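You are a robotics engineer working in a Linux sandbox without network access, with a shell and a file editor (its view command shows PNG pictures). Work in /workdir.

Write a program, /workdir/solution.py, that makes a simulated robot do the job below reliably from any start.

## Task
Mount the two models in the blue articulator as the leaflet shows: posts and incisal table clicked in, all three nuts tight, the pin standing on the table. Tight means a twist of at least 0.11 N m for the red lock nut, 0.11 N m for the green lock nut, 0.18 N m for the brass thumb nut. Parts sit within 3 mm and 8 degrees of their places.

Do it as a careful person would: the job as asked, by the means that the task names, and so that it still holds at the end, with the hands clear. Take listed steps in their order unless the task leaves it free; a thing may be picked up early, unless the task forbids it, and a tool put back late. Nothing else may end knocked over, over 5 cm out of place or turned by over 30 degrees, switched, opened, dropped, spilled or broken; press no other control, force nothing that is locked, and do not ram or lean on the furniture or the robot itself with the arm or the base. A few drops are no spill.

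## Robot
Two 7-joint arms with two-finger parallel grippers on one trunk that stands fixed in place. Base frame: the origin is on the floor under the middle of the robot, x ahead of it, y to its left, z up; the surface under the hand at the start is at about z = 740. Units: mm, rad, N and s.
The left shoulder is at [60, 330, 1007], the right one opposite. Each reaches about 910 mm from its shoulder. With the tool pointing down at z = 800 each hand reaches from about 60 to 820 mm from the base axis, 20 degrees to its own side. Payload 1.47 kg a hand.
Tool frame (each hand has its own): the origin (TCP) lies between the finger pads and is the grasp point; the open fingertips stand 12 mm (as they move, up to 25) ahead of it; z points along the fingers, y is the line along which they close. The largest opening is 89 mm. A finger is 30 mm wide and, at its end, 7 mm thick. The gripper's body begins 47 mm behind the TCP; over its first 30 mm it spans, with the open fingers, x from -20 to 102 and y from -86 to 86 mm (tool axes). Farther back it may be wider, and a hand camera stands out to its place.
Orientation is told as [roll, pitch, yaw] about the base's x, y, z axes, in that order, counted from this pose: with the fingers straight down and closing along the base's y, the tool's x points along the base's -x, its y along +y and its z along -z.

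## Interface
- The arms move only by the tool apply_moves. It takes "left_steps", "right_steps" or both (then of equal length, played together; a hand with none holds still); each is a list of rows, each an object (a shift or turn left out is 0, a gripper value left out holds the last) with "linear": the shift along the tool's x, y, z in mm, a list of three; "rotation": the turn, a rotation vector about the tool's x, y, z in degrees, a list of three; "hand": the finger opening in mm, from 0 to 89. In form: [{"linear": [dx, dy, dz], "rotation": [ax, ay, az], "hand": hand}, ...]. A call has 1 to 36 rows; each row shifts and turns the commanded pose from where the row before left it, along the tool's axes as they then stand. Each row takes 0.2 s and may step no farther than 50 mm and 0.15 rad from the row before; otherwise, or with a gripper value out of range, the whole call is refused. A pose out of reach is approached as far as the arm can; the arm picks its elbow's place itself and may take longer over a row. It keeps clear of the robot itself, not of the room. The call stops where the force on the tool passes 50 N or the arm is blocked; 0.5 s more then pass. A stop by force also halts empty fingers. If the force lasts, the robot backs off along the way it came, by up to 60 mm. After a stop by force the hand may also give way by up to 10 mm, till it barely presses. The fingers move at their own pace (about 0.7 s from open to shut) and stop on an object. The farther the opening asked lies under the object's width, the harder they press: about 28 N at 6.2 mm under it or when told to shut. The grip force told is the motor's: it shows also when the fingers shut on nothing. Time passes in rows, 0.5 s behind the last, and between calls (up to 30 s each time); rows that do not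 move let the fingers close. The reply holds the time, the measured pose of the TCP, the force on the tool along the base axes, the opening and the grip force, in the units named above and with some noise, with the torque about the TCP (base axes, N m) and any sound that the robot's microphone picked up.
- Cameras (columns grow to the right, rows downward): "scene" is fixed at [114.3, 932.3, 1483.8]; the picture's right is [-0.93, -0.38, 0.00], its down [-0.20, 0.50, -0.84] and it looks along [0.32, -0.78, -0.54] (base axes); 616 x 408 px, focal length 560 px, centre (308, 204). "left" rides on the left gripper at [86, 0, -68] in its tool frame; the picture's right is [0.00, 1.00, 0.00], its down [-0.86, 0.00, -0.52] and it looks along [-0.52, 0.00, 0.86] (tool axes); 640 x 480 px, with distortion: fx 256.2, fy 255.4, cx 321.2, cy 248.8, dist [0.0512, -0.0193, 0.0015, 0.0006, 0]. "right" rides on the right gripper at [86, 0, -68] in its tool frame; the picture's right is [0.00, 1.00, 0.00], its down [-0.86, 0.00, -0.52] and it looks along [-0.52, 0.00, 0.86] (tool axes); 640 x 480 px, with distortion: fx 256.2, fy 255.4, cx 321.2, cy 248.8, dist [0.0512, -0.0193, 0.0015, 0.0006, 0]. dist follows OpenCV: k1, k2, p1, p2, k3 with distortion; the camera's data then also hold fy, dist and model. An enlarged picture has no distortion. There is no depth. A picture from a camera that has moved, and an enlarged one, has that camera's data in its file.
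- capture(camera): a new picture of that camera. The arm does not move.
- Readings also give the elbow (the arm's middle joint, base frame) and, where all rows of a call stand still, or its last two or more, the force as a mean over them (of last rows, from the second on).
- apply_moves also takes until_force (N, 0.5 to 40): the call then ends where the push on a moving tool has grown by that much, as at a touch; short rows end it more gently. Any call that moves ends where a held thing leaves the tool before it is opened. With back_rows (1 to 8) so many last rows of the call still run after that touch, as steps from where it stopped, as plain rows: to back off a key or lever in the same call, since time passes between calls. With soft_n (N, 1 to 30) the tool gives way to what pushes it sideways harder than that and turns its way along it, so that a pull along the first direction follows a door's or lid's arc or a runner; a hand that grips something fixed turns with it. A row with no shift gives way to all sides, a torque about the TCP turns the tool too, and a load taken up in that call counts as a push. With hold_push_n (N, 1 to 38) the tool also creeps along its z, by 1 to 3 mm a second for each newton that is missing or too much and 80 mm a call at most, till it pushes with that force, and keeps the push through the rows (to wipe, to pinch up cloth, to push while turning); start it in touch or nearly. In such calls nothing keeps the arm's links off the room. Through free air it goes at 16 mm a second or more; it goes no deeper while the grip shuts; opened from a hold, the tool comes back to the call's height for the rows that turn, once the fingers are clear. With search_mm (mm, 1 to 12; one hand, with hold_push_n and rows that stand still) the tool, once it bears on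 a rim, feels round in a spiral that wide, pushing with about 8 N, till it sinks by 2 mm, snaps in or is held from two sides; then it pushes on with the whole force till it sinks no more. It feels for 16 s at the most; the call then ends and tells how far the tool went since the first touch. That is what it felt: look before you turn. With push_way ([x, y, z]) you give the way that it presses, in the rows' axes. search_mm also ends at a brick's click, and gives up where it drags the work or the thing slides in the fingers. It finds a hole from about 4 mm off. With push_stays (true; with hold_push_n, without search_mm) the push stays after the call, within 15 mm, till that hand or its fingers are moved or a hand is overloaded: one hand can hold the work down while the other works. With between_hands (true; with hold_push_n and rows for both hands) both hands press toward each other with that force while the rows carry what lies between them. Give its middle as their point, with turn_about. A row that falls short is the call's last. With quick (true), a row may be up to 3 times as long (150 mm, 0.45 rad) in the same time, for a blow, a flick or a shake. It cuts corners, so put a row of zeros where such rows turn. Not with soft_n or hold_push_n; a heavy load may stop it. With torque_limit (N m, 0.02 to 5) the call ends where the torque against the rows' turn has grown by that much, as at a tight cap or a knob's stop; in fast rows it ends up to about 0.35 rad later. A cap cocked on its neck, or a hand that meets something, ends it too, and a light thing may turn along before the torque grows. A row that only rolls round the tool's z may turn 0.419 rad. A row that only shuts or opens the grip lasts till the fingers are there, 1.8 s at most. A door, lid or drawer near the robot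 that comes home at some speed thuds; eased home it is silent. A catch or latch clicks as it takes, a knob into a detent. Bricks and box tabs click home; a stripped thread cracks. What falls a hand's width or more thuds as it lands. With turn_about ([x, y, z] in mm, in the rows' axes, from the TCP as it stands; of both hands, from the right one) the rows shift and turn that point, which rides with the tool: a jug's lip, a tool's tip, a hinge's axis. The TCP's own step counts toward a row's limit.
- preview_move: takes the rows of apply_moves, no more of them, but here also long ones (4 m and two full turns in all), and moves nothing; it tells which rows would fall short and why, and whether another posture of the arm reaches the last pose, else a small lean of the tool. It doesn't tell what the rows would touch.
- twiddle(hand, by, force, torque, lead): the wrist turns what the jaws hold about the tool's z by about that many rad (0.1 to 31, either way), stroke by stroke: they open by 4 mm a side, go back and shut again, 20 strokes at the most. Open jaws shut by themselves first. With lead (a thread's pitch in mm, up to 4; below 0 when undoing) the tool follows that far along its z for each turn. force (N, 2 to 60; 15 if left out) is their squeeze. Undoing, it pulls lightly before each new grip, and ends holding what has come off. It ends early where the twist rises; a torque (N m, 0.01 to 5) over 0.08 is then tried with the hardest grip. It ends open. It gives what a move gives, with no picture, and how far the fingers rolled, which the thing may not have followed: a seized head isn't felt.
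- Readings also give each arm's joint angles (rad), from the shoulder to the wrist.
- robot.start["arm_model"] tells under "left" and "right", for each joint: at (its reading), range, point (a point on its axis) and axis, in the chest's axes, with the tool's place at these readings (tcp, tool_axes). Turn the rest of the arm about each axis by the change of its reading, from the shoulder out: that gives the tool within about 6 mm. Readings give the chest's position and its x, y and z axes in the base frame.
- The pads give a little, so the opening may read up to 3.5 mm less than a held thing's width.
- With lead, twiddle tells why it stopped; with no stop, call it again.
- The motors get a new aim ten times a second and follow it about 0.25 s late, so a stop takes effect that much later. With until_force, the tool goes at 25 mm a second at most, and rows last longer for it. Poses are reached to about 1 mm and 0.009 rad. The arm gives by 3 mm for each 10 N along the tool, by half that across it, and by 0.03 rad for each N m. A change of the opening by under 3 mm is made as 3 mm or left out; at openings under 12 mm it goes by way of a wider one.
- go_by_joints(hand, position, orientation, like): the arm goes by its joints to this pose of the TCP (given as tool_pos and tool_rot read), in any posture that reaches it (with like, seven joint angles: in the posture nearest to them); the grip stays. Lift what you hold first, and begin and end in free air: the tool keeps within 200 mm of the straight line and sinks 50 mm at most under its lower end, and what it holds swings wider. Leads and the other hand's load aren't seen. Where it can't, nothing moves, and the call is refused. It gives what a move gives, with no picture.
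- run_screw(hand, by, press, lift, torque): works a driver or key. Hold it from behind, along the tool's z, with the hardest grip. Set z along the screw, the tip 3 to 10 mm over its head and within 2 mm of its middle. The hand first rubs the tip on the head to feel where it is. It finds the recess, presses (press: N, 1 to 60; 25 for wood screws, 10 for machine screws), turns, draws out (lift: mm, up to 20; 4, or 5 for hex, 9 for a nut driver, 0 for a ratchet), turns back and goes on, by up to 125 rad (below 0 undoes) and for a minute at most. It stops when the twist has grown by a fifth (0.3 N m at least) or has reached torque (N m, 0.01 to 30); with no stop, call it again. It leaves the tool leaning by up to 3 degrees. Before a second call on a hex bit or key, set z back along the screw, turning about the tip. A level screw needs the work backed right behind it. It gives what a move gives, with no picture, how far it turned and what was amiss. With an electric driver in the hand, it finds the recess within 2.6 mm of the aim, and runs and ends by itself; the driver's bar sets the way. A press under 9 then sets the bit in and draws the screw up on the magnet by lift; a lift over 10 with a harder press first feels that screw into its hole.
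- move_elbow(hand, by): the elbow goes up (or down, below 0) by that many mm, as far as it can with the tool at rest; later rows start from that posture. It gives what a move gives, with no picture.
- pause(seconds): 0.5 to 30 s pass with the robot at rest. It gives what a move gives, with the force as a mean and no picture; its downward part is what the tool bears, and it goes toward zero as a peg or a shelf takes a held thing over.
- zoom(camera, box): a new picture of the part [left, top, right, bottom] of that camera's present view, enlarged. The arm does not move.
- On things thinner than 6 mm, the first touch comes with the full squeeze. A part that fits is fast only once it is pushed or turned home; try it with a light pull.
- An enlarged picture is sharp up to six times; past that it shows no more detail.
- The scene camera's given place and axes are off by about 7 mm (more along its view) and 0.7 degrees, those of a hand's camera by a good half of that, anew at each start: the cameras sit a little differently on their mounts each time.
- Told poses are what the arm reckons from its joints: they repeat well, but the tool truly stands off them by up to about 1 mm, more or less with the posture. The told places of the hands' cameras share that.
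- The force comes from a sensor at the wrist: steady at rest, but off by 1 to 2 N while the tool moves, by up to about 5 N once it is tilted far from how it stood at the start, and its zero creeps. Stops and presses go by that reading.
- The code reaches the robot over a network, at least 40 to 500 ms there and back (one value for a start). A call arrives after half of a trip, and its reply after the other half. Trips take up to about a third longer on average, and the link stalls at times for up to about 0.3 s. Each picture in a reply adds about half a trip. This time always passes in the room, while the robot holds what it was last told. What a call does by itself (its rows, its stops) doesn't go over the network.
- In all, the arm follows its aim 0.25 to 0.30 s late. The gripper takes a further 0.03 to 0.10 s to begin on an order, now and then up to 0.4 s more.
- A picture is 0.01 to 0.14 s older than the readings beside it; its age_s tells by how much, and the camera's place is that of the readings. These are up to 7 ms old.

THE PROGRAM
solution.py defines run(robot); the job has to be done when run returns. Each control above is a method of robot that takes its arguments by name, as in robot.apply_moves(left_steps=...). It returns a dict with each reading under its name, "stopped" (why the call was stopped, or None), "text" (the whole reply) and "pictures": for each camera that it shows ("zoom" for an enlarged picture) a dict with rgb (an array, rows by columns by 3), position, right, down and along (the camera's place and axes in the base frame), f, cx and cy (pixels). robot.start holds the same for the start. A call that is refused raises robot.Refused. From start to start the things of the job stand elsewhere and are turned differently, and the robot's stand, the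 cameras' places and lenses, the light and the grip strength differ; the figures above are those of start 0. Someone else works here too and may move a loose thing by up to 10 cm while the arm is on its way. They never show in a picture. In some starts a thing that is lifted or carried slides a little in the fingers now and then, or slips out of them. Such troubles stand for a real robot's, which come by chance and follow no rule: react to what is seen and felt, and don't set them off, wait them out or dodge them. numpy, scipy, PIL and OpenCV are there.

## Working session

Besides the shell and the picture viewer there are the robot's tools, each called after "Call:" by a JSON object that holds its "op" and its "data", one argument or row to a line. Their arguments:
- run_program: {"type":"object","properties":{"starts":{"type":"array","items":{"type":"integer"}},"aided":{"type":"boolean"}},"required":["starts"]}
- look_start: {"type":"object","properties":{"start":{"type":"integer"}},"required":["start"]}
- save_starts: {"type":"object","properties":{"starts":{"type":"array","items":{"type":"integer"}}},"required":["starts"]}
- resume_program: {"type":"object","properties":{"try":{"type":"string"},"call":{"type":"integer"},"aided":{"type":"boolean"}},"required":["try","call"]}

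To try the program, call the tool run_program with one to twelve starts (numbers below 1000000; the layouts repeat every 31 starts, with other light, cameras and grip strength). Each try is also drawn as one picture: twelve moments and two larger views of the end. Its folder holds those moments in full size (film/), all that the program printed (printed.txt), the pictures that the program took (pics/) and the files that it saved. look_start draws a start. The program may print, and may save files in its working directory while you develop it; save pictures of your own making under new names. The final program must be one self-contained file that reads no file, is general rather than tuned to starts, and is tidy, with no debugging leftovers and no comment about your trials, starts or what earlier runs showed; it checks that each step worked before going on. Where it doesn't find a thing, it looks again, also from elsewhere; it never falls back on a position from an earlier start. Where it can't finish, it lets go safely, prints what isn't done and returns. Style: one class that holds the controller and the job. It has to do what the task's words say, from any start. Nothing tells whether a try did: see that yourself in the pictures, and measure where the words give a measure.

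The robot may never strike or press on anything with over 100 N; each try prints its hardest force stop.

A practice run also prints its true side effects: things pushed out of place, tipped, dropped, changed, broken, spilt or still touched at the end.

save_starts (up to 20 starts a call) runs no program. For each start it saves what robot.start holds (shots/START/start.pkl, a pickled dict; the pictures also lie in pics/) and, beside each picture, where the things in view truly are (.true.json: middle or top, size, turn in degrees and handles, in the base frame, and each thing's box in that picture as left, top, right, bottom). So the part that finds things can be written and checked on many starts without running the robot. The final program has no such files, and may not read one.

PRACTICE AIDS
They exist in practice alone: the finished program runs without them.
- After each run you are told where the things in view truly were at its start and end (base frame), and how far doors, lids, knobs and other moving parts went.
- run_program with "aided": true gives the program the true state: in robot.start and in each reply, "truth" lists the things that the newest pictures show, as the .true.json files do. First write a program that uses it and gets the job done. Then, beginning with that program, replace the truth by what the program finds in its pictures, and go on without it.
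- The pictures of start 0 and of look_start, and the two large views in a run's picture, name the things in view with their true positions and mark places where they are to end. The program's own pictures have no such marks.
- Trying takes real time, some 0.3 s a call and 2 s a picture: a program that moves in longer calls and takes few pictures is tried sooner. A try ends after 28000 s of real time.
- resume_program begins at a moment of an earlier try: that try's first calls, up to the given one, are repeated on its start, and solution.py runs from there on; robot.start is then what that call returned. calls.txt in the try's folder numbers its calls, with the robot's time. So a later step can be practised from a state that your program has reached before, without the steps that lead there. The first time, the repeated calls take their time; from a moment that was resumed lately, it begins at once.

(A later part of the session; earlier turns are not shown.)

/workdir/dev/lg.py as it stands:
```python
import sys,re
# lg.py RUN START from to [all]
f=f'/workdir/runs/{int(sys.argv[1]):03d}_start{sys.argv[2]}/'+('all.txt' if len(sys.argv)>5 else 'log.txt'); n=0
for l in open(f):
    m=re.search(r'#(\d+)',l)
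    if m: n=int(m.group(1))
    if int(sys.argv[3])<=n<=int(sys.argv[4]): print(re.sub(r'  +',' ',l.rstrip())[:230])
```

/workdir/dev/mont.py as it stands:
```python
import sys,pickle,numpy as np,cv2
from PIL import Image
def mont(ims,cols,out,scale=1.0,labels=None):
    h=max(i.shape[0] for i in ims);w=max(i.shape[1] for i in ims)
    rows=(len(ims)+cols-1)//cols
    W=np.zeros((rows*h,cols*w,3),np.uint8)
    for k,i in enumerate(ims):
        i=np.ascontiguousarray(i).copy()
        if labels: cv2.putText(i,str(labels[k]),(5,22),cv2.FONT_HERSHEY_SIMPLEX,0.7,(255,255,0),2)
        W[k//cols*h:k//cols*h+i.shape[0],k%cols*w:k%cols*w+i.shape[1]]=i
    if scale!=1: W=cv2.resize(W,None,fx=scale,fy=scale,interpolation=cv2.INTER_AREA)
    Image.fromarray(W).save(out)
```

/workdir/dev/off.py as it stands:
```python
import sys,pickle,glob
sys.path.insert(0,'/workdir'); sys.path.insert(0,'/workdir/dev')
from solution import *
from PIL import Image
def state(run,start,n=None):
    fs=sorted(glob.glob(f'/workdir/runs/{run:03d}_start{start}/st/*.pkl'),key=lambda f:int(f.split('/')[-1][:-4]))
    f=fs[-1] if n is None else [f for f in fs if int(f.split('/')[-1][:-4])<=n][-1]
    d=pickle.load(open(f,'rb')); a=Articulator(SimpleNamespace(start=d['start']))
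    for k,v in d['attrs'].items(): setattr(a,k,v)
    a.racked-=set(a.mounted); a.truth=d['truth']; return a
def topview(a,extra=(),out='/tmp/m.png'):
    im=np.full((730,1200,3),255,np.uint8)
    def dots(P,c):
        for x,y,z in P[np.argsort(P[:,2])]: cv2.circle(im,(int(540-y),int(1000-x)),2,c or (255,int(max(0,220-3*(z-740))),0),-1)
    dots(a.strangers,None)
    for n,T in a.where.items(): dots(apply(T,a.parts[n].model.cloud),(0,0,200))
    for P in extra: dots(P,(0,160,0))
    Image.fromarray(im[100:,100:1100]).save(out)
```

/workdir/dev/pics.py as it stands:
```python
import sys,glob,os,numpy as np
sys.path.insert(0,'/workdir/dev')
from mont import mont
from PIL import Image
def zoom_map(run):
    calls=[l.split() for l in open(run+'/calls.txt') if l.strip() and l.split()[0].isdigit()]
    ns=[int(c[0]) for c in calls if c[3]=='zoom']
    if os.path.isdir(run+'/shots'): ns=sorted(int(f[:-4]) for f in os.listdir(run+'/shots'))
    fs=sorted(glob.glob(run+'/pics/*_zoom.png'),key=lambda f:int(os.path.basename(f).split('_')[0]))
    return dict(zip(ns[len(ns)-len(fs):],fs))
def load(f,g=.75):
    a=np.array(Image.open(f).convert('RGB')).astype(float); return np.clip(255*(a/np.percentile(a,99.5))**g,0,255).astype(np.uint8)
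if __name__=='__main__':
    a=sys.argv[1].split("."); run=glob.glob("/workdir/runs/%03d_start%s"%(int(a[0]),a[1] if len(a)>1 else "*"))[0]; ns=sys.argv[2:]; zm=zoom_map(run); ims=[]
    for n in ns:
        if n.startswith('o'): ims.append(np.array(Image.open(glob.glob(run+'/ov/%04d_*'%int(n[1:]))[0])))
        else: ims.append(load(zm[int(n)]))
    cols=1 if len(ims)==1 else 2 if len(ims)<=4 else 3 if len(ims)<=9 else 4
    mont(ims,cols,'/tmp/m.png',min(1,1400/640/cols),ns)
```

Call:
{"op": "run_program", "data": {
  "starts": [62,70,63,68,75,71],
  "aided": true
}}

```text
start 62: the program ran to its end; ended at 2890 s after 1108 calls; force stops 0; side effects: none; picture: runs/029_start62/film.png
truly, at the start (base frame, mm): articulator frame middle [556.0, -57.0, 750.0], turned -84.0 degrees; incisal pin middle [695.0, 70.0, 789.0], turned -105.0 degrees; black mounting plate middle [565.0, 76.0, 746.0], turned -110.0 degrees; white mounting plate middle [596.0, 182.0, 755.0], turned -55.0 degrees; yellow lower model middle [397.0, 199.0, 752.0], turned 79.0 degrees; purple bite record middle [401.0, -307.0, 744.0], turned 52.0 degrees; green upper model middle [722.0, -86.0, 754.0], turned -23.0 degrees; upper arm middle [618.0, -245.0, 748.0], turned 172.0 degrees; red post middle [710.0, 115.0, 793.0], turned -105.0 degrees; red lock nut middle [421.0, -68.0, 747.0], turned 64.0 degrees; green post middle [723.0, 165.0, 793.0], turned -105.0 degrees; green lock nut middle [467.0, 70.0, 747.0], turned 162.0 degrees; incisal table middle [506.0, -157.0, 747.0], turned -2.0 degrees; brass thumb nut middle [361.0, -57.0, 747.0], turned 157.0 degrees; blue sprue base middle [499.0, 695.0, 751.0], turned -90.0 degrees; ring carrier middle [549.0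, 560.0, 747.0], turned -90.0 degrees
truly, at the end (base frame, mm): articulator frame middle [557.0, -57.0, 750.0], turned -84.0 degrees; incisal pin middle [501.0, -61.0, 810.0], turned -46.0 degrees; white mounting plate middle [563.0, -56.0, 824.0], turned -90.0 degrees; yellow lower model middle [562.0, -57.0, 772.0], turned -86.0 degrees; purple bite record middle [559.0, -57.0, 784.0], turned -87.0 degrees; green upper model middle [562.0, -56.0, 800.0], turned -88.0 degrees; upper arm middle [555.0, -56.0, 825.0], turned -85.0 degrees; red post middle [611.0, -5.0, 791.0], turned -84.0 degrees; red lock nut middle [618.0, -4.0, 833.0], turned 58.0 degrees; green post middle [621.0, -97.0, 791.0], turned -84.0 degrees; green lock nut middle [628.0, -96.0, 833.0], turned 108.0 degrees; incisal table middle [502.0, -63.0, 760.0], turned 4.0 degrees; brass thumb nut middle [563.0, -56.0, 832.0], turned -148.0 degrees; left incisor segment middle [520.0, -486.0, 765.0], turned -90.0 degrees; bridge die middle [519.0, -452.0, 763.0], turned -90.0 degrees; large steel ring middle [499.0, 425.0, 767.0], turned -90.0 degrees
All parts are mounted.
t=2889.9 real=3039 calls=1108; #65 FLIP black plate False; #228 DROP green post at [705. 127. 888.]; #256 hunt green post True lean 90; #256 set_in failed green post; #256 aside green post; #331 DROP red post at [661.  56. 890.]; #358 hunt red post True lean 90; #358 set_in failed red post; #358 aside red post; #364 pick failed red post; #364 aside red post; #407 hunt red post False lean 90; #429 hunt red post True lean 90; #440 held red post 0.70 6mm 4deg; #551 DROP red nut at [520. -36. 911.]; #575 hunt red nut True lean 90; #575 set_in failed red nut; #575 review; #579 aside red nut; #619 hunt red nut True lean 0; #723 DROP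 pin at [675.  61. 953.]; #774 hunt pin False lean 0; #819 hunt pin False lean 0; #865 hunt pin F

start 70: the program ran to its end; ended at 2391 s after 891 calls; force stops 0; side effects: none; picture: runs/029_start70/film.png
truly, at the start (base frame, mm): articulator frame middle [613.0, -139.0, 750.0], turned -85.0 degrees; incisal pin middle [717.0, -20.0, 789.0], turned -74.0 degrees; black mounting plate middle [461.0, -30.0, 746.0], turned 175.0 degrees; white mounting plate middle [697.0, 158.0, 755.0], turned -68.0 degrees; yellow lower model middle [408.0, 81.0, 752.0], turned -93.0 degrees; purple bite record middle [407.0, -230.0, 744.0], turned 72.0 degrees; green upper model middle [600.0, 30.0, 754.0], turned 102.0 degrees; upper arm middle [651.0, -390.0, 748.0], turned -91.0 degrees; red post middle [707.0, 26.0, 793.0], turned -74.0 degrees; red lock nut middle [476.0, -179.0, 747.0], turned -148.0 degrees; green post middle [693.0, 76.0, 793.0], turned -74.0 degrees; green lock nut middle [611.0, -250.0, 747.0], turned -73.0 degrees; incisal table middle [754.0, -401.0, 747.0], turned -158.0 degrees; brass thumb nut middle [752.0, -149.0, 747.0], turned 77.0 degrees; premolar die middle [569.0, -484.0, 763.0], turned -90.0 degrees; three-tooth segment middle [569.0, -519.0, 765.0], turned -90.0 degrees
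truly, at the end (base frame, mm): articulator frame middle [612.0, -139.0, 750.0], turned -87.0 degrees; incisal pin middle [698.0, -38.0, 767.0], turned -71.0 degrees; black mounting plate middle [619.0, -139.0, 758.0], turned 93.0 degrees; white mounting plate middle [619.0, -140.0, 824.0], turned -92.0 degrees; yellow lower model middle [618.0, -139.0, 772.0], turned -88.0 degrees; purple bite record middle [615.0, -140.0, 784.0], turned -90.0 degrees; green upper model middle [618.0, -140.0, 800.0], turned -92.0 degrees; upper arm middle [611.0, -140.0, 825.0], turned -87.0 degrees; red post middle [669.0, -89.0, 791.0], turned -86.0 degrees; red lock nut middle [676.0, -89.0, 833.0], turned 160.0 degrees; green post middle [674.0, -181.0, 791.0], turned -87.0 degrees; green lock nut middle [682.0, -181.0, 833.0], turned 64.0 degrees; incisal table middle [557.0, -142.0, 760.0], turned 93.0 degrees; brass thumb nut middle [619.0, -140.0, 832.0], turned -148.0 degrees; three-tooth segment middle [569.0, -519.0, 765.0], turned -90.0 degrees; bridge die middle [569.0, -552.0, 763.0], turned -90.0 degrees
Stopped: cannot get hold of the pin. Not done: pin
t=2391.1 real=2966 calls=891; #73 pick failed black plate; #76 survey ['black plate']; #82 pick failed black plate; #108 held black plate 0.74 0mm 8deg; #228 FLIP white plate False; #228 aside white plate; #285 DROP green post at [689.  71. 887.]; #317 hunt green post True lean 102; #317 set_in failed green post; #317 aside green post; #328 held green post 0.61 4mm 2deg; #366 hunt green post True lean 81; #366 aside green post; #394 fly short 137 mm; #399 search green post; #404 fly short 97 mm; #409 search green post; #414 fly short 91 mm; #419 search green post; #424 fly short 79 mm; #429 search green post; #434 fly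 short 76 mm; #439 search green post; #444 fly short 71 mm; #449 search green post; #452 put back green p

start 63: the program ran to its end; ended at 1907 s after 757 calls; force stops 0; side effects: none; picture: runs/029_start63/film.png
truly, at the start (base frame, mm): articulator frame middle [698.0, -184.0, 750.0], turned -94.0 degrees; incisal pin middle [809.0, 18.0, 789.0], turned -62.0 degrees; black mounting plate middle [509.0, -201.0, 746.0], turned 110.0 degrees; white mounting plate middle [594.0, -74.0, 755.0], turned 8.0 degrees; yellow lower model middle [473.0, 47.0, 752.0], turned -131.0 degrees; purple bite record middle [656.0, -465.0, 744.0], turned 171.0 degrees; green upper model middle [668.0, 62.0, 754.0], turned 28.0 degrees; upper arm middle [754.0, -354.0, 748.0], turned -91.0 degrees; red post middle [789.0, 60.0, 793.0], turned -62.0 degrees; red lock nut middle [595.0, -294.0, 747.0], turned 19.0 degrees; green post middle [765.0, 106.0, 793.0], turned -62.0 degrees; green lock nut middle [489.0, -350.0, 747.0], turned 19.0 degrees; incisal table middle [521.0, -479.0, 747.0], turned -144.0 degrees; brass thumb nut middle [488.0, -127.0, 747.0], turned -92.0 degrees; small steel ring middle [599.0, 195.0, 767.0], turned -90.0 degrees; yellow silicone ring middle [684.0, 195.0, 767.0], turned -90.0 degrees
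truly, at the end (base frame, mm): articulator frame middle [656.0, -193.0, 750.0], turned -96.0 degrees; incisal pin middle [742.0, -12.0, 745.0], turned 50.0 degrees; black mounting plate middle [663.0, -194.0, 758.0], turned -97.0 degrees; white mounting plate middle [663.0, -195.0, 824.0], turned -101.0 degrees; yellow lower model middle [662.0, -194.0, 772.0], turned -98.0 degrees; purple bite record middle [659.0, -194.0, 784.0], turned -99.0 degrees; green upper model middle [661.0, -195.0, 800.0], turned -100.0 degrees; upper arm middle [654.0, -194.0, 825.0], turned -97.0 degrees; red post middle [720.0, -154.0, 791.0], turned -96.0 degrees; red lock nut middle [727.0, -154.0, 833.0], turned -47.0 degrees; green post middle [710.0, -245.0, 791.0], turned -96.0 degrees; green lock nut middle [718.0, -246.0, 833.0], turned 63.0 degrees; incisal table middle [601.0, -187.0, 760.0], turned 174.0 degrees; brass thumb nut middle [663.0, -195.0, 832.0], turned -79.0 degrees; premolar die middle [619.0, -534.0, 763.0], turned -90.0 degrees; three-tooth segment middle [620.0, -568.0, 765.0], turned -90.0 degrees
Stopped: cannot get hold of the pin. Not done: pin
t=1906.9 real=2125 calls=757; #66 shift [-45. -10.] []; #86 pick failed black plate; #89 survey ['black plate']; #93 pick failed black plate; #213 aside upper model; #329 DROP red post at [760.  -6. 887.]; #355 hunt red post True lean 90; #355 set_in failed red post; #355 aside red post; #399 search red post; #420 FLIP upper arm True; #426 pick failed upper arm; #563 DROP brass nut at [ 654. -191.  907.]; #588 hunt brass nut True lean 90; #588 set_in failed brass nut; #588 review; #588 aside brass nut; #645 hunt brass nut True lean 0; #645 review; #707 DROP pin at [794.  15. 954.]; #755 hunt pin True lean 102; #755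 set_in failed pin; #755 aside pin

start 68: the program ran to its end; ended at 2023 s after 682 calls; force stops 0; side effects: none; picture: runs/029_start68/film.png
truly, at the start (base frame, mm): articulator frame middle [567.0, -115.0, 750.0], turned -99.0 degrees; incisal pin middle [689.0, 14.0, 789.0], turned -90.0 degrees; black mounting plate middle [574.0, -237.0, 746.0], turned 179.0 degrees; white mounting plate middle [758.0, 101.0, 755.0], turned 108.0 degrees; yellow lower model middle [428.0, 9.0, 752.0], turned -62.0 degrees; purple bite record middle [700.0, -242.0, 744.0], turned -111.0 degrees; green upper model middle [598.0, 44.0, 754.0], turned 176.0 degrees; upper arm middle [688.0, -364.0, 748.0], turned -176.0 degrees; red post middle [692.0, 60.0, 793.0], turned -90.0 degrees; red lock nut middle [361.0, -156.0, 747.0], turned -110.0 degrees; green post middle [692.0, 112.0, 793.0], turned -90.0 degrees; green lock nut middle [466.0, -317.0, 747.0], turned 141.0 degrees; incisal table middle [685.0, -115.0, 747.0], turned -58.0 degrees; brass thumb nut middle [578.0, 144.0, 747.0], turned -41.0 degrees; small steel ring middle [499.0, 245.0, 767.0], turned -90.0 degrees; yellow silicone ring middle [584.0, 245.0, 767.0], turned -90.0 degrees
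truly, at the end (base frame, mm): articulator frame middle [569.0, -114.0, 750.0], turned -100.0 degrees; incisal pin middle [563.0, -50.0, 745.0], turned -83.0 degrees; black mounting plate middle [575.0, -115.0, 758.0], turned -101.0 degrees; white mounting plate middle [575.0, -114.0, 824.0], turned 75.0 degrees; yellow lower model middle [575.0, -114.0, 772.0], turned -102.0 degrees; purple bite record middle [572.0, -113.0, 784.0], turned -103.0 degrees; green upper model middle [575.0, -114.0, 800.0], turned -105.0 degrees; upper arm middle [567.0, -112.0, 825.0], turned -101.0 degrees; red post middle [636.0, -79.0, 791.0], turned -100.0 degrees; red lock nut middle [643.0, -81.0, 833.0], turned -86.0 degrees; green post middle [619.0, -170.0, 791.0], turned -100.0 degrees; green lock nut middle [626.0, -171.0, 833.0], turned 106.0 degrees; incisal table middle [514.0, -104.0, 760.0], turned -100.0 degrees; brass thumb nut middle [575.0, -114.0, 832.0], turned -92.0 degrees; three-tooth segment middle [520.0, -518.0, 765.0], turned -90.0 degrees; bridge die middle [519.0, -552.0, 763.0], turned -90.0 degrees
Stopped: cannot get hold of the pin. Not done: pin
t=2023.0 real=2271 calls=682; #87 FLIP incisal table False; #196 aside white plate; #262 DROP green post at [664.  28. 888.]; #287 hunt green post True lean 87; #287 set_in failed green post; #388 DROP upper arm at [ 593. -154.  900.]; #414 hunt upper arm True lean 0; #414 set_in failed upper arm; #414 review; #592 DROP pin at [601. -44. 956.]; #642 hunt pin False lean 0; #676 hunt pin True lean 90; #676 set_in failed pin; #676 review; #681 aside pin

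start 75: the program ran to its end; ended at 3124 s after 1135 calls; force stops 0; side effects: none; picture: runs/029_start75/film.png
truly, at the start (base frame, mm): articulator frame middle [615.0, 12.0, 750.0], turned -96.0 degrees; incisal pin middle [709.0, 214.0, 789.0], turned -96.0 degrees; black mounting plate middle [451.0, 182.0, 746.0], turned 55.0 degrees; white mounting plate middle [748.0, 78.0, 755.0], turned 97.0 degrees; yellow lower model middle [513.0, 281.0, 752.0], turned 28.0 degrees; purple bite record middle [753.0, -5.0, 744.0], turned 10.0 degrees; green upper model middle [614.0, 144.0, 754.0], turned -175.0 degrees; upper arm middle [652.0, -223.0, 748.0], turned -10.0 degrees; red post middle [717.0, 260.0, 793.0], turned -96.0 degrees; red lock nut middle [542.0, -156.0, 747.0], turned -145.0 degrees; green post middle [722.0, 312.0, 793.0], turned -96.0 degrees; green lock nut middle [505.0, 105.0, 747.0], turned 168.0 degrees; incisal table middle [449.0, -69.0, 747.0], turned 58.0 degrees; brass thumb nut middle [445.0, -228.0, 747.0], turned 34.0 degrees; small steel ring middle [549.0, 395.0, 767.0], turned -90.0 degrees; premolar die middle [569.0, -334.0, 763.0], turned -90.0 degrees
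truly, at the end (base frame, mm): articulator frame middle [615.0, 13.0, 750.0], turned -98.0 degrees; incisal pin middle [633.0, 118.0, 745.0], turned -60.0 degrees; black mounting plate middle [621.0, 12.0, 758.0], turned 82.0 degrees; white mounting plate middle [622.0, 12.0, 824.0], turned 78.0 degrees; yellow lower model middle [620.0, 12.0, 772.0], turned -99.0 degrees; purple bite record middle [618.0, 12.0, 784.0], turned -101.0 degrees; green upper model middle [621.0, 12.0, 800.0], turned -102.0 degrees; upper arm middle [613.0, 13.0, 825.0], turned -97.0 degrees; red post middle [680.0, 50.0, 791.0], turned -98.0 degrees; red lock nut middle [687.0, 49.0, 833.0], turned -152.0 degrees; green post middle [668.0, -41.0, 791.0], turned -98.0 degrees; green lock nut middle [675.0, -42.0, 833.0], turned -140.0 degrees; incisal table middle [560.0, 20.0, 760.0], turned 82.0 degrees; brass thumb nut middle [622.0, 12.0, 832.0], turned -74.0 degrees; large steel ring middle [549.0, 475.0, 767.0], turned -90.0 degrees; left incisor segment middle [569.0, -436.0, 765.0], turned -90.0 degrees
Stopped: cannot find the pin. Not done: pin
t=3124.1 real=3187 calls=1135; #72 held black plate 0.65 1mm 7deg; #88 FLIP incisal table False; #147 aside bite record; #177 hunt bite record True lean 0; #177 review; #183 aside bite record; #254 aside white plate; #322 DROP green post at [703. 206. 888.]; #346 hunt green post True lean 90; #346 set_in failed green post; #346 aside green post; #386 hunt green post True lean 90; #386 aside green post; #436 hunt green post True lean 81; #436 set_in failed green post; #480 survey ['rack']; #483 pick failed red post; #533 DROP upper arm at [618. -30. 895.]; #562 hunt upper arm True lean 0; #562 set_in failed upper arm; #562 review; #647 fly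 short 6 mm; #752 DROP pin at [629.  89. 954.]; #802 hunt pin False lean 0; #847 hunt

start 71: the program ran to its end; ended at 1958 s after 1049 calls; force stops 0; side effects: none; picture: runs/029_start71/film.png
truly, at the start (base frame, mm): articulator frame middle [629.0, -24.0, 750.0], turned -98.0 degrees; incisal pin middle [758.0, 102.0, 789.0], turned -77.0 degrees; black mounting plate middle [625.0, 137.0, 746.0], turned 171.0 degrees; white mounting plate middle [630.0, 229.0, 755.0], turned -46.0 degrees; yellow lower model middle [451.0, 229.0, 752.0], turned -156.0 degrees; purple bite record middle [459.0, -169.0, 744.0], turned 45.0 degrees; green upper model middle [472.0, -27.0, 754.0], turned -41.0 degrees; upper arm middle [694.0, -207.0, 748.0], turned -138.0 degrees; red post middle [750.0, 148.0, 793.0], turned -77.0 degrees; red lock nut middle [430.0, 136.0, 747.0], turned 16.0 degrees; green post middle [738.0, 198.0, 793.0], turned -77.0 degrees; green lock nut middle [744.0, 11.0, 747.0], turned 71.0 degrees; incisal table middle [400.0, -277.0, 747.0], turned -152.0 degrees; brass thumb nut middle [349.0, -164.0, 747.0], turned -15.0 degrees; small steel ring middle [549.0, 345.0, 767.0], turned -90.0 degrees; large steel ring middle [549.0, 425.0, 767.0], turned -90.0 degrees
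truly, at the end (base frame, mm): articulator frame middle [615.0, -24.0, 750.0], turned -93.0 degrees; incisal pin middle [759.0, 101.0, 789.0], turned -77.0 degrees; black mounting plate middle [622.0, -25.0, 758.0], turned 87.0 degrees; white mounting plate middle [622.0, -27.0, 824.0], turned -95.0 degrees; yellow lower model middle [621.0, -25.0, 772.0], turned -93.0 degrees; purple bite record middle [618.0, -26.0, 784.0], turned -93.0 degrees; green upper model middle [621.0, -26.0, 800.0], turned -94.0 degrees; upper arm middle [613.0, -26.0, 825.0], turned -94.0 degrees; red post middle [677.0, 18.0, 791.0], turned -93.0 degrees; red lock nut middle [430.0, 136.0, 747.0], turned 16.0 degrees; green post middle [672.0, -74.0, 791.0], turned -93.0 degrees; green lock nut middle [431.0, -79.0, 747.0], turned 15.0 degrees; incisal table middle [560.0, -21.0, 760.0], turned 177.0 degrees; brass thumb nut middle [349.0, -164.0, 747.0], turned -15.0 degrees; left incisor segment middle [570.0, -486.0, 765.0], turned -90.0 degrees; large steel ring middle [549.0, 425.0, 767.0], turned -90.0 degrees
Stopped: the green nut does not go into its seat. Not done: green nut, red nut, brass nut, pin
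t=1958.1 real=2361 calls=1049; #69 shift [-15.  10.] []; #184 hunt lower model True lean 0; #184 set_in failed lower model; #258 FLIP white plate False; #290 DROP green post at [733. 192. 889.]; #316 hunt green post True lean 90; #316 set_in failed green post; #316 aside green post; #360 hunt green post True lean 90; #366 pick failed green post; #508 aside green nut; #520 DROP green nut at [514.   4. 844.]; #544 hunt green nut False lean 0; #544 survey ['green nut']; #547 review; #547 aside green nut; #550 survey ['green nut']; #553 pick failed green nut; #553 review; #553 aside green nut; #556 survey ['green nut']; #559 pick failed green nut; #559 review; #559 aside green nut; #562 survey ['green nut']; #565 pick failed
```

```bash
cd /workdir; f(){ python3 dev/lg.py 29 $1 $2 $3 | grep -v "^ #[0-9]* t=\|^====\|approach\|touch" | cut -c1-150 | head -$4; echo; }; f 71 520 556 16; f 75 752 850 12; f 62 723 1110 60 | grep -v "hunted\|any way . shots 0.[012]"; f 70 366 400 10; f 70 452 500 8
```

```text
 #542 any way 5 shots 0.35 [533.4 2.2 740.9] rpy[ 5.1 -0.9 -113.4] from [532. 3. 747.]
!! hunt green nut False lean 0
 hunted [499.6 7.2 740. ] rpy[ 0. 0. -0.8] err[ -2.4 0.2 -73. ] tilt 20 real 48
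!! survey ['green nut']
 #547 measure green nut 0.36 [533.8 2.4 739.8] rpy[-0.2 -0.1 0. ] d=[-0.2 -0.6 -0.2] err[ 31.8 -4.6 -73.2] tilt 20
!! review
!! aside green nut
PICK green nut left lean 32 hand lean 32 turn 135 cost 47
 #549 measure green nut 0.29 [532.8 2.9 740.1] rpy[ 0. 0. -0.] d=[-1. 0.5 0.1] err[ 30.8 -4.1 -72.9] tilt 20
 #550 measure green nut 0.30 [532.1 1.9 740.1] rpy[ 0. 0. -0.] d=[-1.7 -0.5 0.1] err[ 30.1 -5.1 -72.9] tilt 20
!! survey ['green nut']
 #553 measure green nut 0.36 [533.9 2.1 739.7] rpy[-0.2 -0.1 0. ] d=[-0.1 -0.9 -0.3] err[ 31.8 -4.9 -73.3] tilt 20
!! pick failed green nut
!! review
!! aside green nut
PICK green nut left lean 32 hand lean 32 turn 135 cost 47

 #774 any way 5 shots 0.00 [637.1 153. 743.5] rpy[0. 0. 0.] from [637. 153. 744.]
 #789 any way 5 shots 0.21 [627.9 80.1 739.2] rpy[ 52.1 -0.5 173.1] from [628. 127. 799.]
 #800 any way 5 shots 0.14 [672.4 129.6 775.4] rpy[105. -2.7 164.7] from [703. 194. 766.]
!! hunt pin False lean 0
 hunted [627.2 80.2 740. ] rpy[ 0. 0. -95.2] err[ -5.8 -37.8 38. ] tilt 87 real 103
 #818 any way 5 shots 0.00 [637.3 152.8 743.8] rpy[0. 0. 0.] from [637. 153. 744.]
 #833 any way 5 shots 0.29 [730.4 264.2 764.8] rpy[95. -2. -6.9] from [707. 207. 747.]
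 #844 any way 5 shots 0.14 [673.4 134.6 774.3] rpy[102.1 -5.6 165.9] from [701. 193. 766.]
!! hunt pin False lean 0
 hunted [627.2 80.2 740. ] rpy[ 0. 0. -95.2] err[ -5.8 -37.8 38. ] tilt 87 real 95

 #745 any way 5 shots 0.34 [670. 54.7 741.2] rpy[ 85.1 6.9 -128.9] from [609. 103. 744.]
!! hunt pin False lean 0
 #794 any way 5 shots 0.32 [669.9 54.7 740.8] rpy[ 84.9 0.7 -128.4] from [609. 103. 744.]
 #816 any way 5 shots 0.31 [671.3 53.5 765. ] rpy[ 90.2 -7. 165.3] from [704. 111. 767.]
!! hunt pin False lean 0
 #852 any way 5 shots 0.30 [684.3 103.5 764.9] rpy[ 90.2 -6.1 165.3] from [723. 159. 749.]
!! hunt pin False lean 0
!! hunt pin False lean 0
 #950 any way 5 shots 0.33 [670. 54.7 741. ] rpy[ 85.3 1.2 -128.5] from [614. 99. 742.]
!! hunt pin False lean 0
!! hunt pin False lean 0
!! hunt pin False lean 0
 #1077 any way 5 shots 0.44 [669.4 53.8 742.6] rpy[ 86.4 6.7 -129.7] from [609. 103. 744.]
!! hunt pin True lean 86
!! set_in failed pin
PICK pin left lean 20 hand lean 68 turn 285 cost 64
 #1082 measure pin 0.36 [668.7 52.8 743.9] rpy[ 86.6 6.7 -129.3] d=[1.1 1.4 0. ] err[ 0.3 -1.2 1.4] tilt 87
 #1091 held pin 0.82 change [ 0.6 0.7 -0. ] rpy[ 0.4 -1.3 -0. ] w=13.5 err[-0.3 -0.3 0.5] tilt 1
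 #1092 measure frame 0.86 [563.8 -56.6 740. ] rpy[ -0. 0. -83.9] d=[0. 0.1 0. ] err[ 0.3 -0.3 0.5] 0
 #1093 measure upper arm 0.69 [563.7 -57.2 817.2] rpy[ 0.3 -0.3 -84.7] d=[-0.4 -0.6 -0.5] err[0.1 0.1 0.1] 0
 offset [-1.8 1. 0.2] rpy[-0.3 0.1 0.1] F[-1.3 1. 2.7] bias -1.0
 #1104 measure frame 0.87 [563.2 -56.5 740. ] rpy[ 0. 0. -84.] d=[-0.2 -0.5 0. ] err[-0.2 -0.2 0.5] 0
 #1105 measure pin 0.72 [500.6 -61.1 767.2] rpy[ -0.7 1.1 -54. ] d=[-2.1 0.4 0.2] err[ 0.5 -0.5 0.2] tilt 1

 #368 measure green post 0.72 [366.7 24.8 745.9] rpy[ -80.5 -0.1 -120.1] d=[0.3 0.9 0. ] err[-0.8 0.3 -0.4] -1 tilt 81
 PUT DOWN [468.4 -42.7 740. ] rpy[ 0. 0. -30.] lean 0 hand lean 66
 #375 held green post 0.76 change [-0.2 0.3 0.3] rpy[ 0.4 0.1 -0.3] w=13.9 err[-0.2 0.8 -0. ] 0
PICK green post right lean 0 hand lean 0 turn 270 cost 8
 #387 measure green post 0.70 [467.5 -43.2 740.2] rpy[ -0.2 0.1 -30. ] d=[-0.4 -0.8 0.2] err[-0.8 0.6 0.1] 0
!! fly short 137 mm
 #395 held green post 0.52 change [0.3 1.1 0. ] rpy[ 0.7 -0.2 0.2] w=13.9 err[0.3 0.9 0.6] 1
 #396 measure frame 0.81 [ 619.1 -137.6 739.7] rpy[ 0.1 -0.1 -85.3] d=[ 0.2 0.5 -0.3] err[-0.4 0.9 0.2] -0
 offset [-67.3 -87.5 73. ] rpy[ 1.6 -0.4 24.7] F[-0.3 -0.3 0.1] bias 0.6
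!! search green post

 #456 held green post 0.61 change [ 0.2 -0.2 -0.4] rpy[-0. -0.1 0.4] w=13.9 err[-0.5 0.6 0.6] -0 tilt 1
!! set_in failed green post
PICK green post right lean 0 hand lean 0 turn 270 cost 7
 #471 measure green post 0.72 [407.7 -81.3 740. ] rpy[ -0.4 -0. -60. ] d=[-0.4 -0.3 -0. ] err[-1.4 0.4 -0. ] 0
 #479 held green post 0.61 change [0.7 0.8 2.5] rpy[-1.4 0.3 0.1] w=13.9 err[0.6 0.9 2.5] -0
 #480 measure frame 0.81 [ 618.9 -137.2 740. ] rpy[ -0.1 0.1 -85.2] d=[ 0.2 -0.3 0. ] err[-0.6 1.2 0.5] -0
 offset [0.6 0.4 3.8] rpy[-0.2 0. 0.1] F[-0.4 0.2 8.1] bias 0.1
 #490 held green post 0.60 change [ 0.1 0.7 -0.3] rpy[ 0.8 -0.2 -0.5] w=13.9 err[0.1 0.9 2.2] -1 tilt 2
```

```bash
cd /workdir && python3 dev/lg.py 29 70 376 410 all | cut -c1-260 | sed 's/M \[[^]]*\]//; s/F \[[^]]*\]//' | grep -v "#37[89]\|#38[0-2]\|#40[0-3]"; cat > /tmp/v2.py <<'EOF'
import sys; sys.path.insert(0,'/workdir/dev')
from off import *
from pics import zoom_map,load
from mont import mont
ims=[];lab=[]
for (st,ns) in ((71,[536,540,542]),(75,[766,770,774]),(62,[739,743,745])):
    fs={int(f.split('/')[-1][:4]):f for f in glob.glob(f'/workdir/runs/029_start{st}/ov/*any*')}
    for n in ns: k=min(fs,key=lambda k:abs(k-n)); ims.append(np.array(Image.open(fs[k]))); lab.append(k)
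mont(ims,3,'/tmp/m.png',0.65,lab)
EOF
python3 /tmp/v2.py
```

```text
 #376 t=784.2 r [459.5, -56.7, 857.6]  w 13.9 |  [ 0.5 0.6 -0.3 2.6 -0.9 -1.3 0.2]
 #377 t=787.6 r until_force=7 [459.4, -56.7, 814.4]  w 13.9 |  [ 0.5 0.7 -0.3 2.5 -0.8 -1.4 0.1]
 #383 t=797.1 r [459.9, -57.4, 837.9]  w 21.1 |  [ 0.5 0.6 -0.3 2.5 -0.8 -1.3 0.1]
 #384 t=798.9 r [459.9, -57.2, 872.4]  w 21.1 |  [ 0.5 0.5 -0.4 2.6 -0.9 -1.2 0.2]
 #385 t=800.8 r [459.8, -57.0, 872.4]  w 88.4 |  [ 0.5 0.5 -0.4 2.6 -0.9 -1.2 0.2]
 #386 t=803.7 r [468.5, -43.0, 886.8]  w 88.4 |  [ 1. 0.8 -0.8 1.3 -2.6 -1.2 2.3]
 #388 t=805.8 r [468.2, -42.9, 886.8]  w 25.1 |  [ 1. 0.8 -0.8 1.3 -2.6 -1.2 2.3]
 #389 t=807.2 r [467.4, -43.4, 852.0]  w 25.1 |  [ 1. 0.8 -0.8 1.4 -2.5 -1.2 2.3]
 #390 t=809.7 r until_force=6 [467.4, -43.2, 811.9]  w 25.1 |  [ 1. 0.9 -0.7 1.4 -2.5 -1.1 2.3]
 #391 t=811.2 r [467.3, -43.2, 811.9]  w 13.9 |  [ 1. 0.9 -0.7 1.4 -2.5 -1.1 2.3]
 #392 t=812.9 r [467.5, -43.5, 852.0]  w 13.9 |  [ 1. 0.8 -0.8 1.4 -2.5 -1.2 2.3]
 #393 t=814.4 r move_elbow by=150 [467.8, -43.2, 852.3]  w 13.9 | right hand out of reach, approached as far as the arm can: row 1  [ 0.8 0.7 -0.3 1.3 -2.9 -1.1 2.6]
 #394 t=816.7 r [568.9, -111.0, 930.4]  w 13.9 | right hand out of reach, approached as far as the arm can: row 7 (row 7: joint 6 at its end (1 is at the shoulder); short by 31.0 mm and 0.122 rad) M [-0.02, -0.0
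 #397 t=819.0 r [571.8, -115.2, 930.4]  w 13.9 | right hand out of reach, approached as far as the arm can: row 1 (row 1: joint 6 at its end (1 is at the shoulder); short by 9.0 mm and 0.035 rad) M [-0.01, -0.1,
 #398 t=820.6 r until_force=7 [577.8, -120.2, 922.8]  w 13.9 | right hand out of reach, approached as far as the arm can: row 4 (row 4: joint 6 at its end (1 is at the shoulder); short by 6.0 mm and 0.017 rad) M
 #399 t=823.3 r hold_push_n=8.6 soft_n=1 [577.6, -120.1, 888.8]  w 13.9 |  [ 0.6 1.1 -0.7 0.7 -2.5 -1.5 2.8]
 #404 t=835.8 r [592.9, -132.6, 901.0]  w 13.9 | right hand out of reach, approached as far as the arm can: row 3 (row 3: joint 6 at its end (1 is at the shoulder); short by 8.0 mm and 0.035 rad) M [-0.02, -0.02
 #407 t=838.0 r [593.5, -133.3, 901.8]  w 13.9 | right hand out of reach, approached as far as the arm can: row 1 (row 1: the arm is stretched; short by 12.0 mm and 0.035 rad)  [ 0.5 1.2 -0.6
 #408 t=839.7 r until_force=7 [599.0, -139.0, 894.3]  w 13.9 | right hand out of reach, approached as far as the arm can: row 4 (row 4: joint 6 at its end (1 is at the shoulder); short by 5.0 mm and 0.017 rad) M 
 #409 t=842.5 r hold_push_n=8.6 soft_n=1 [598.8, -139.7, 888.4]  w 13.9 |  [ 0.5 1.2 -0.8 0.5 -2.4 -1.5 2.9]
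 #410 t=859.4 r hold_push_n=10.6 search_mm=4 [598.7, -139.6, 888.4]  w 13.9 | right hand out of reach, approached as far as the arm can: row 8, 9, 10 (row 8: joint 6 at its end (1 is at the shoulder); short by 0
```

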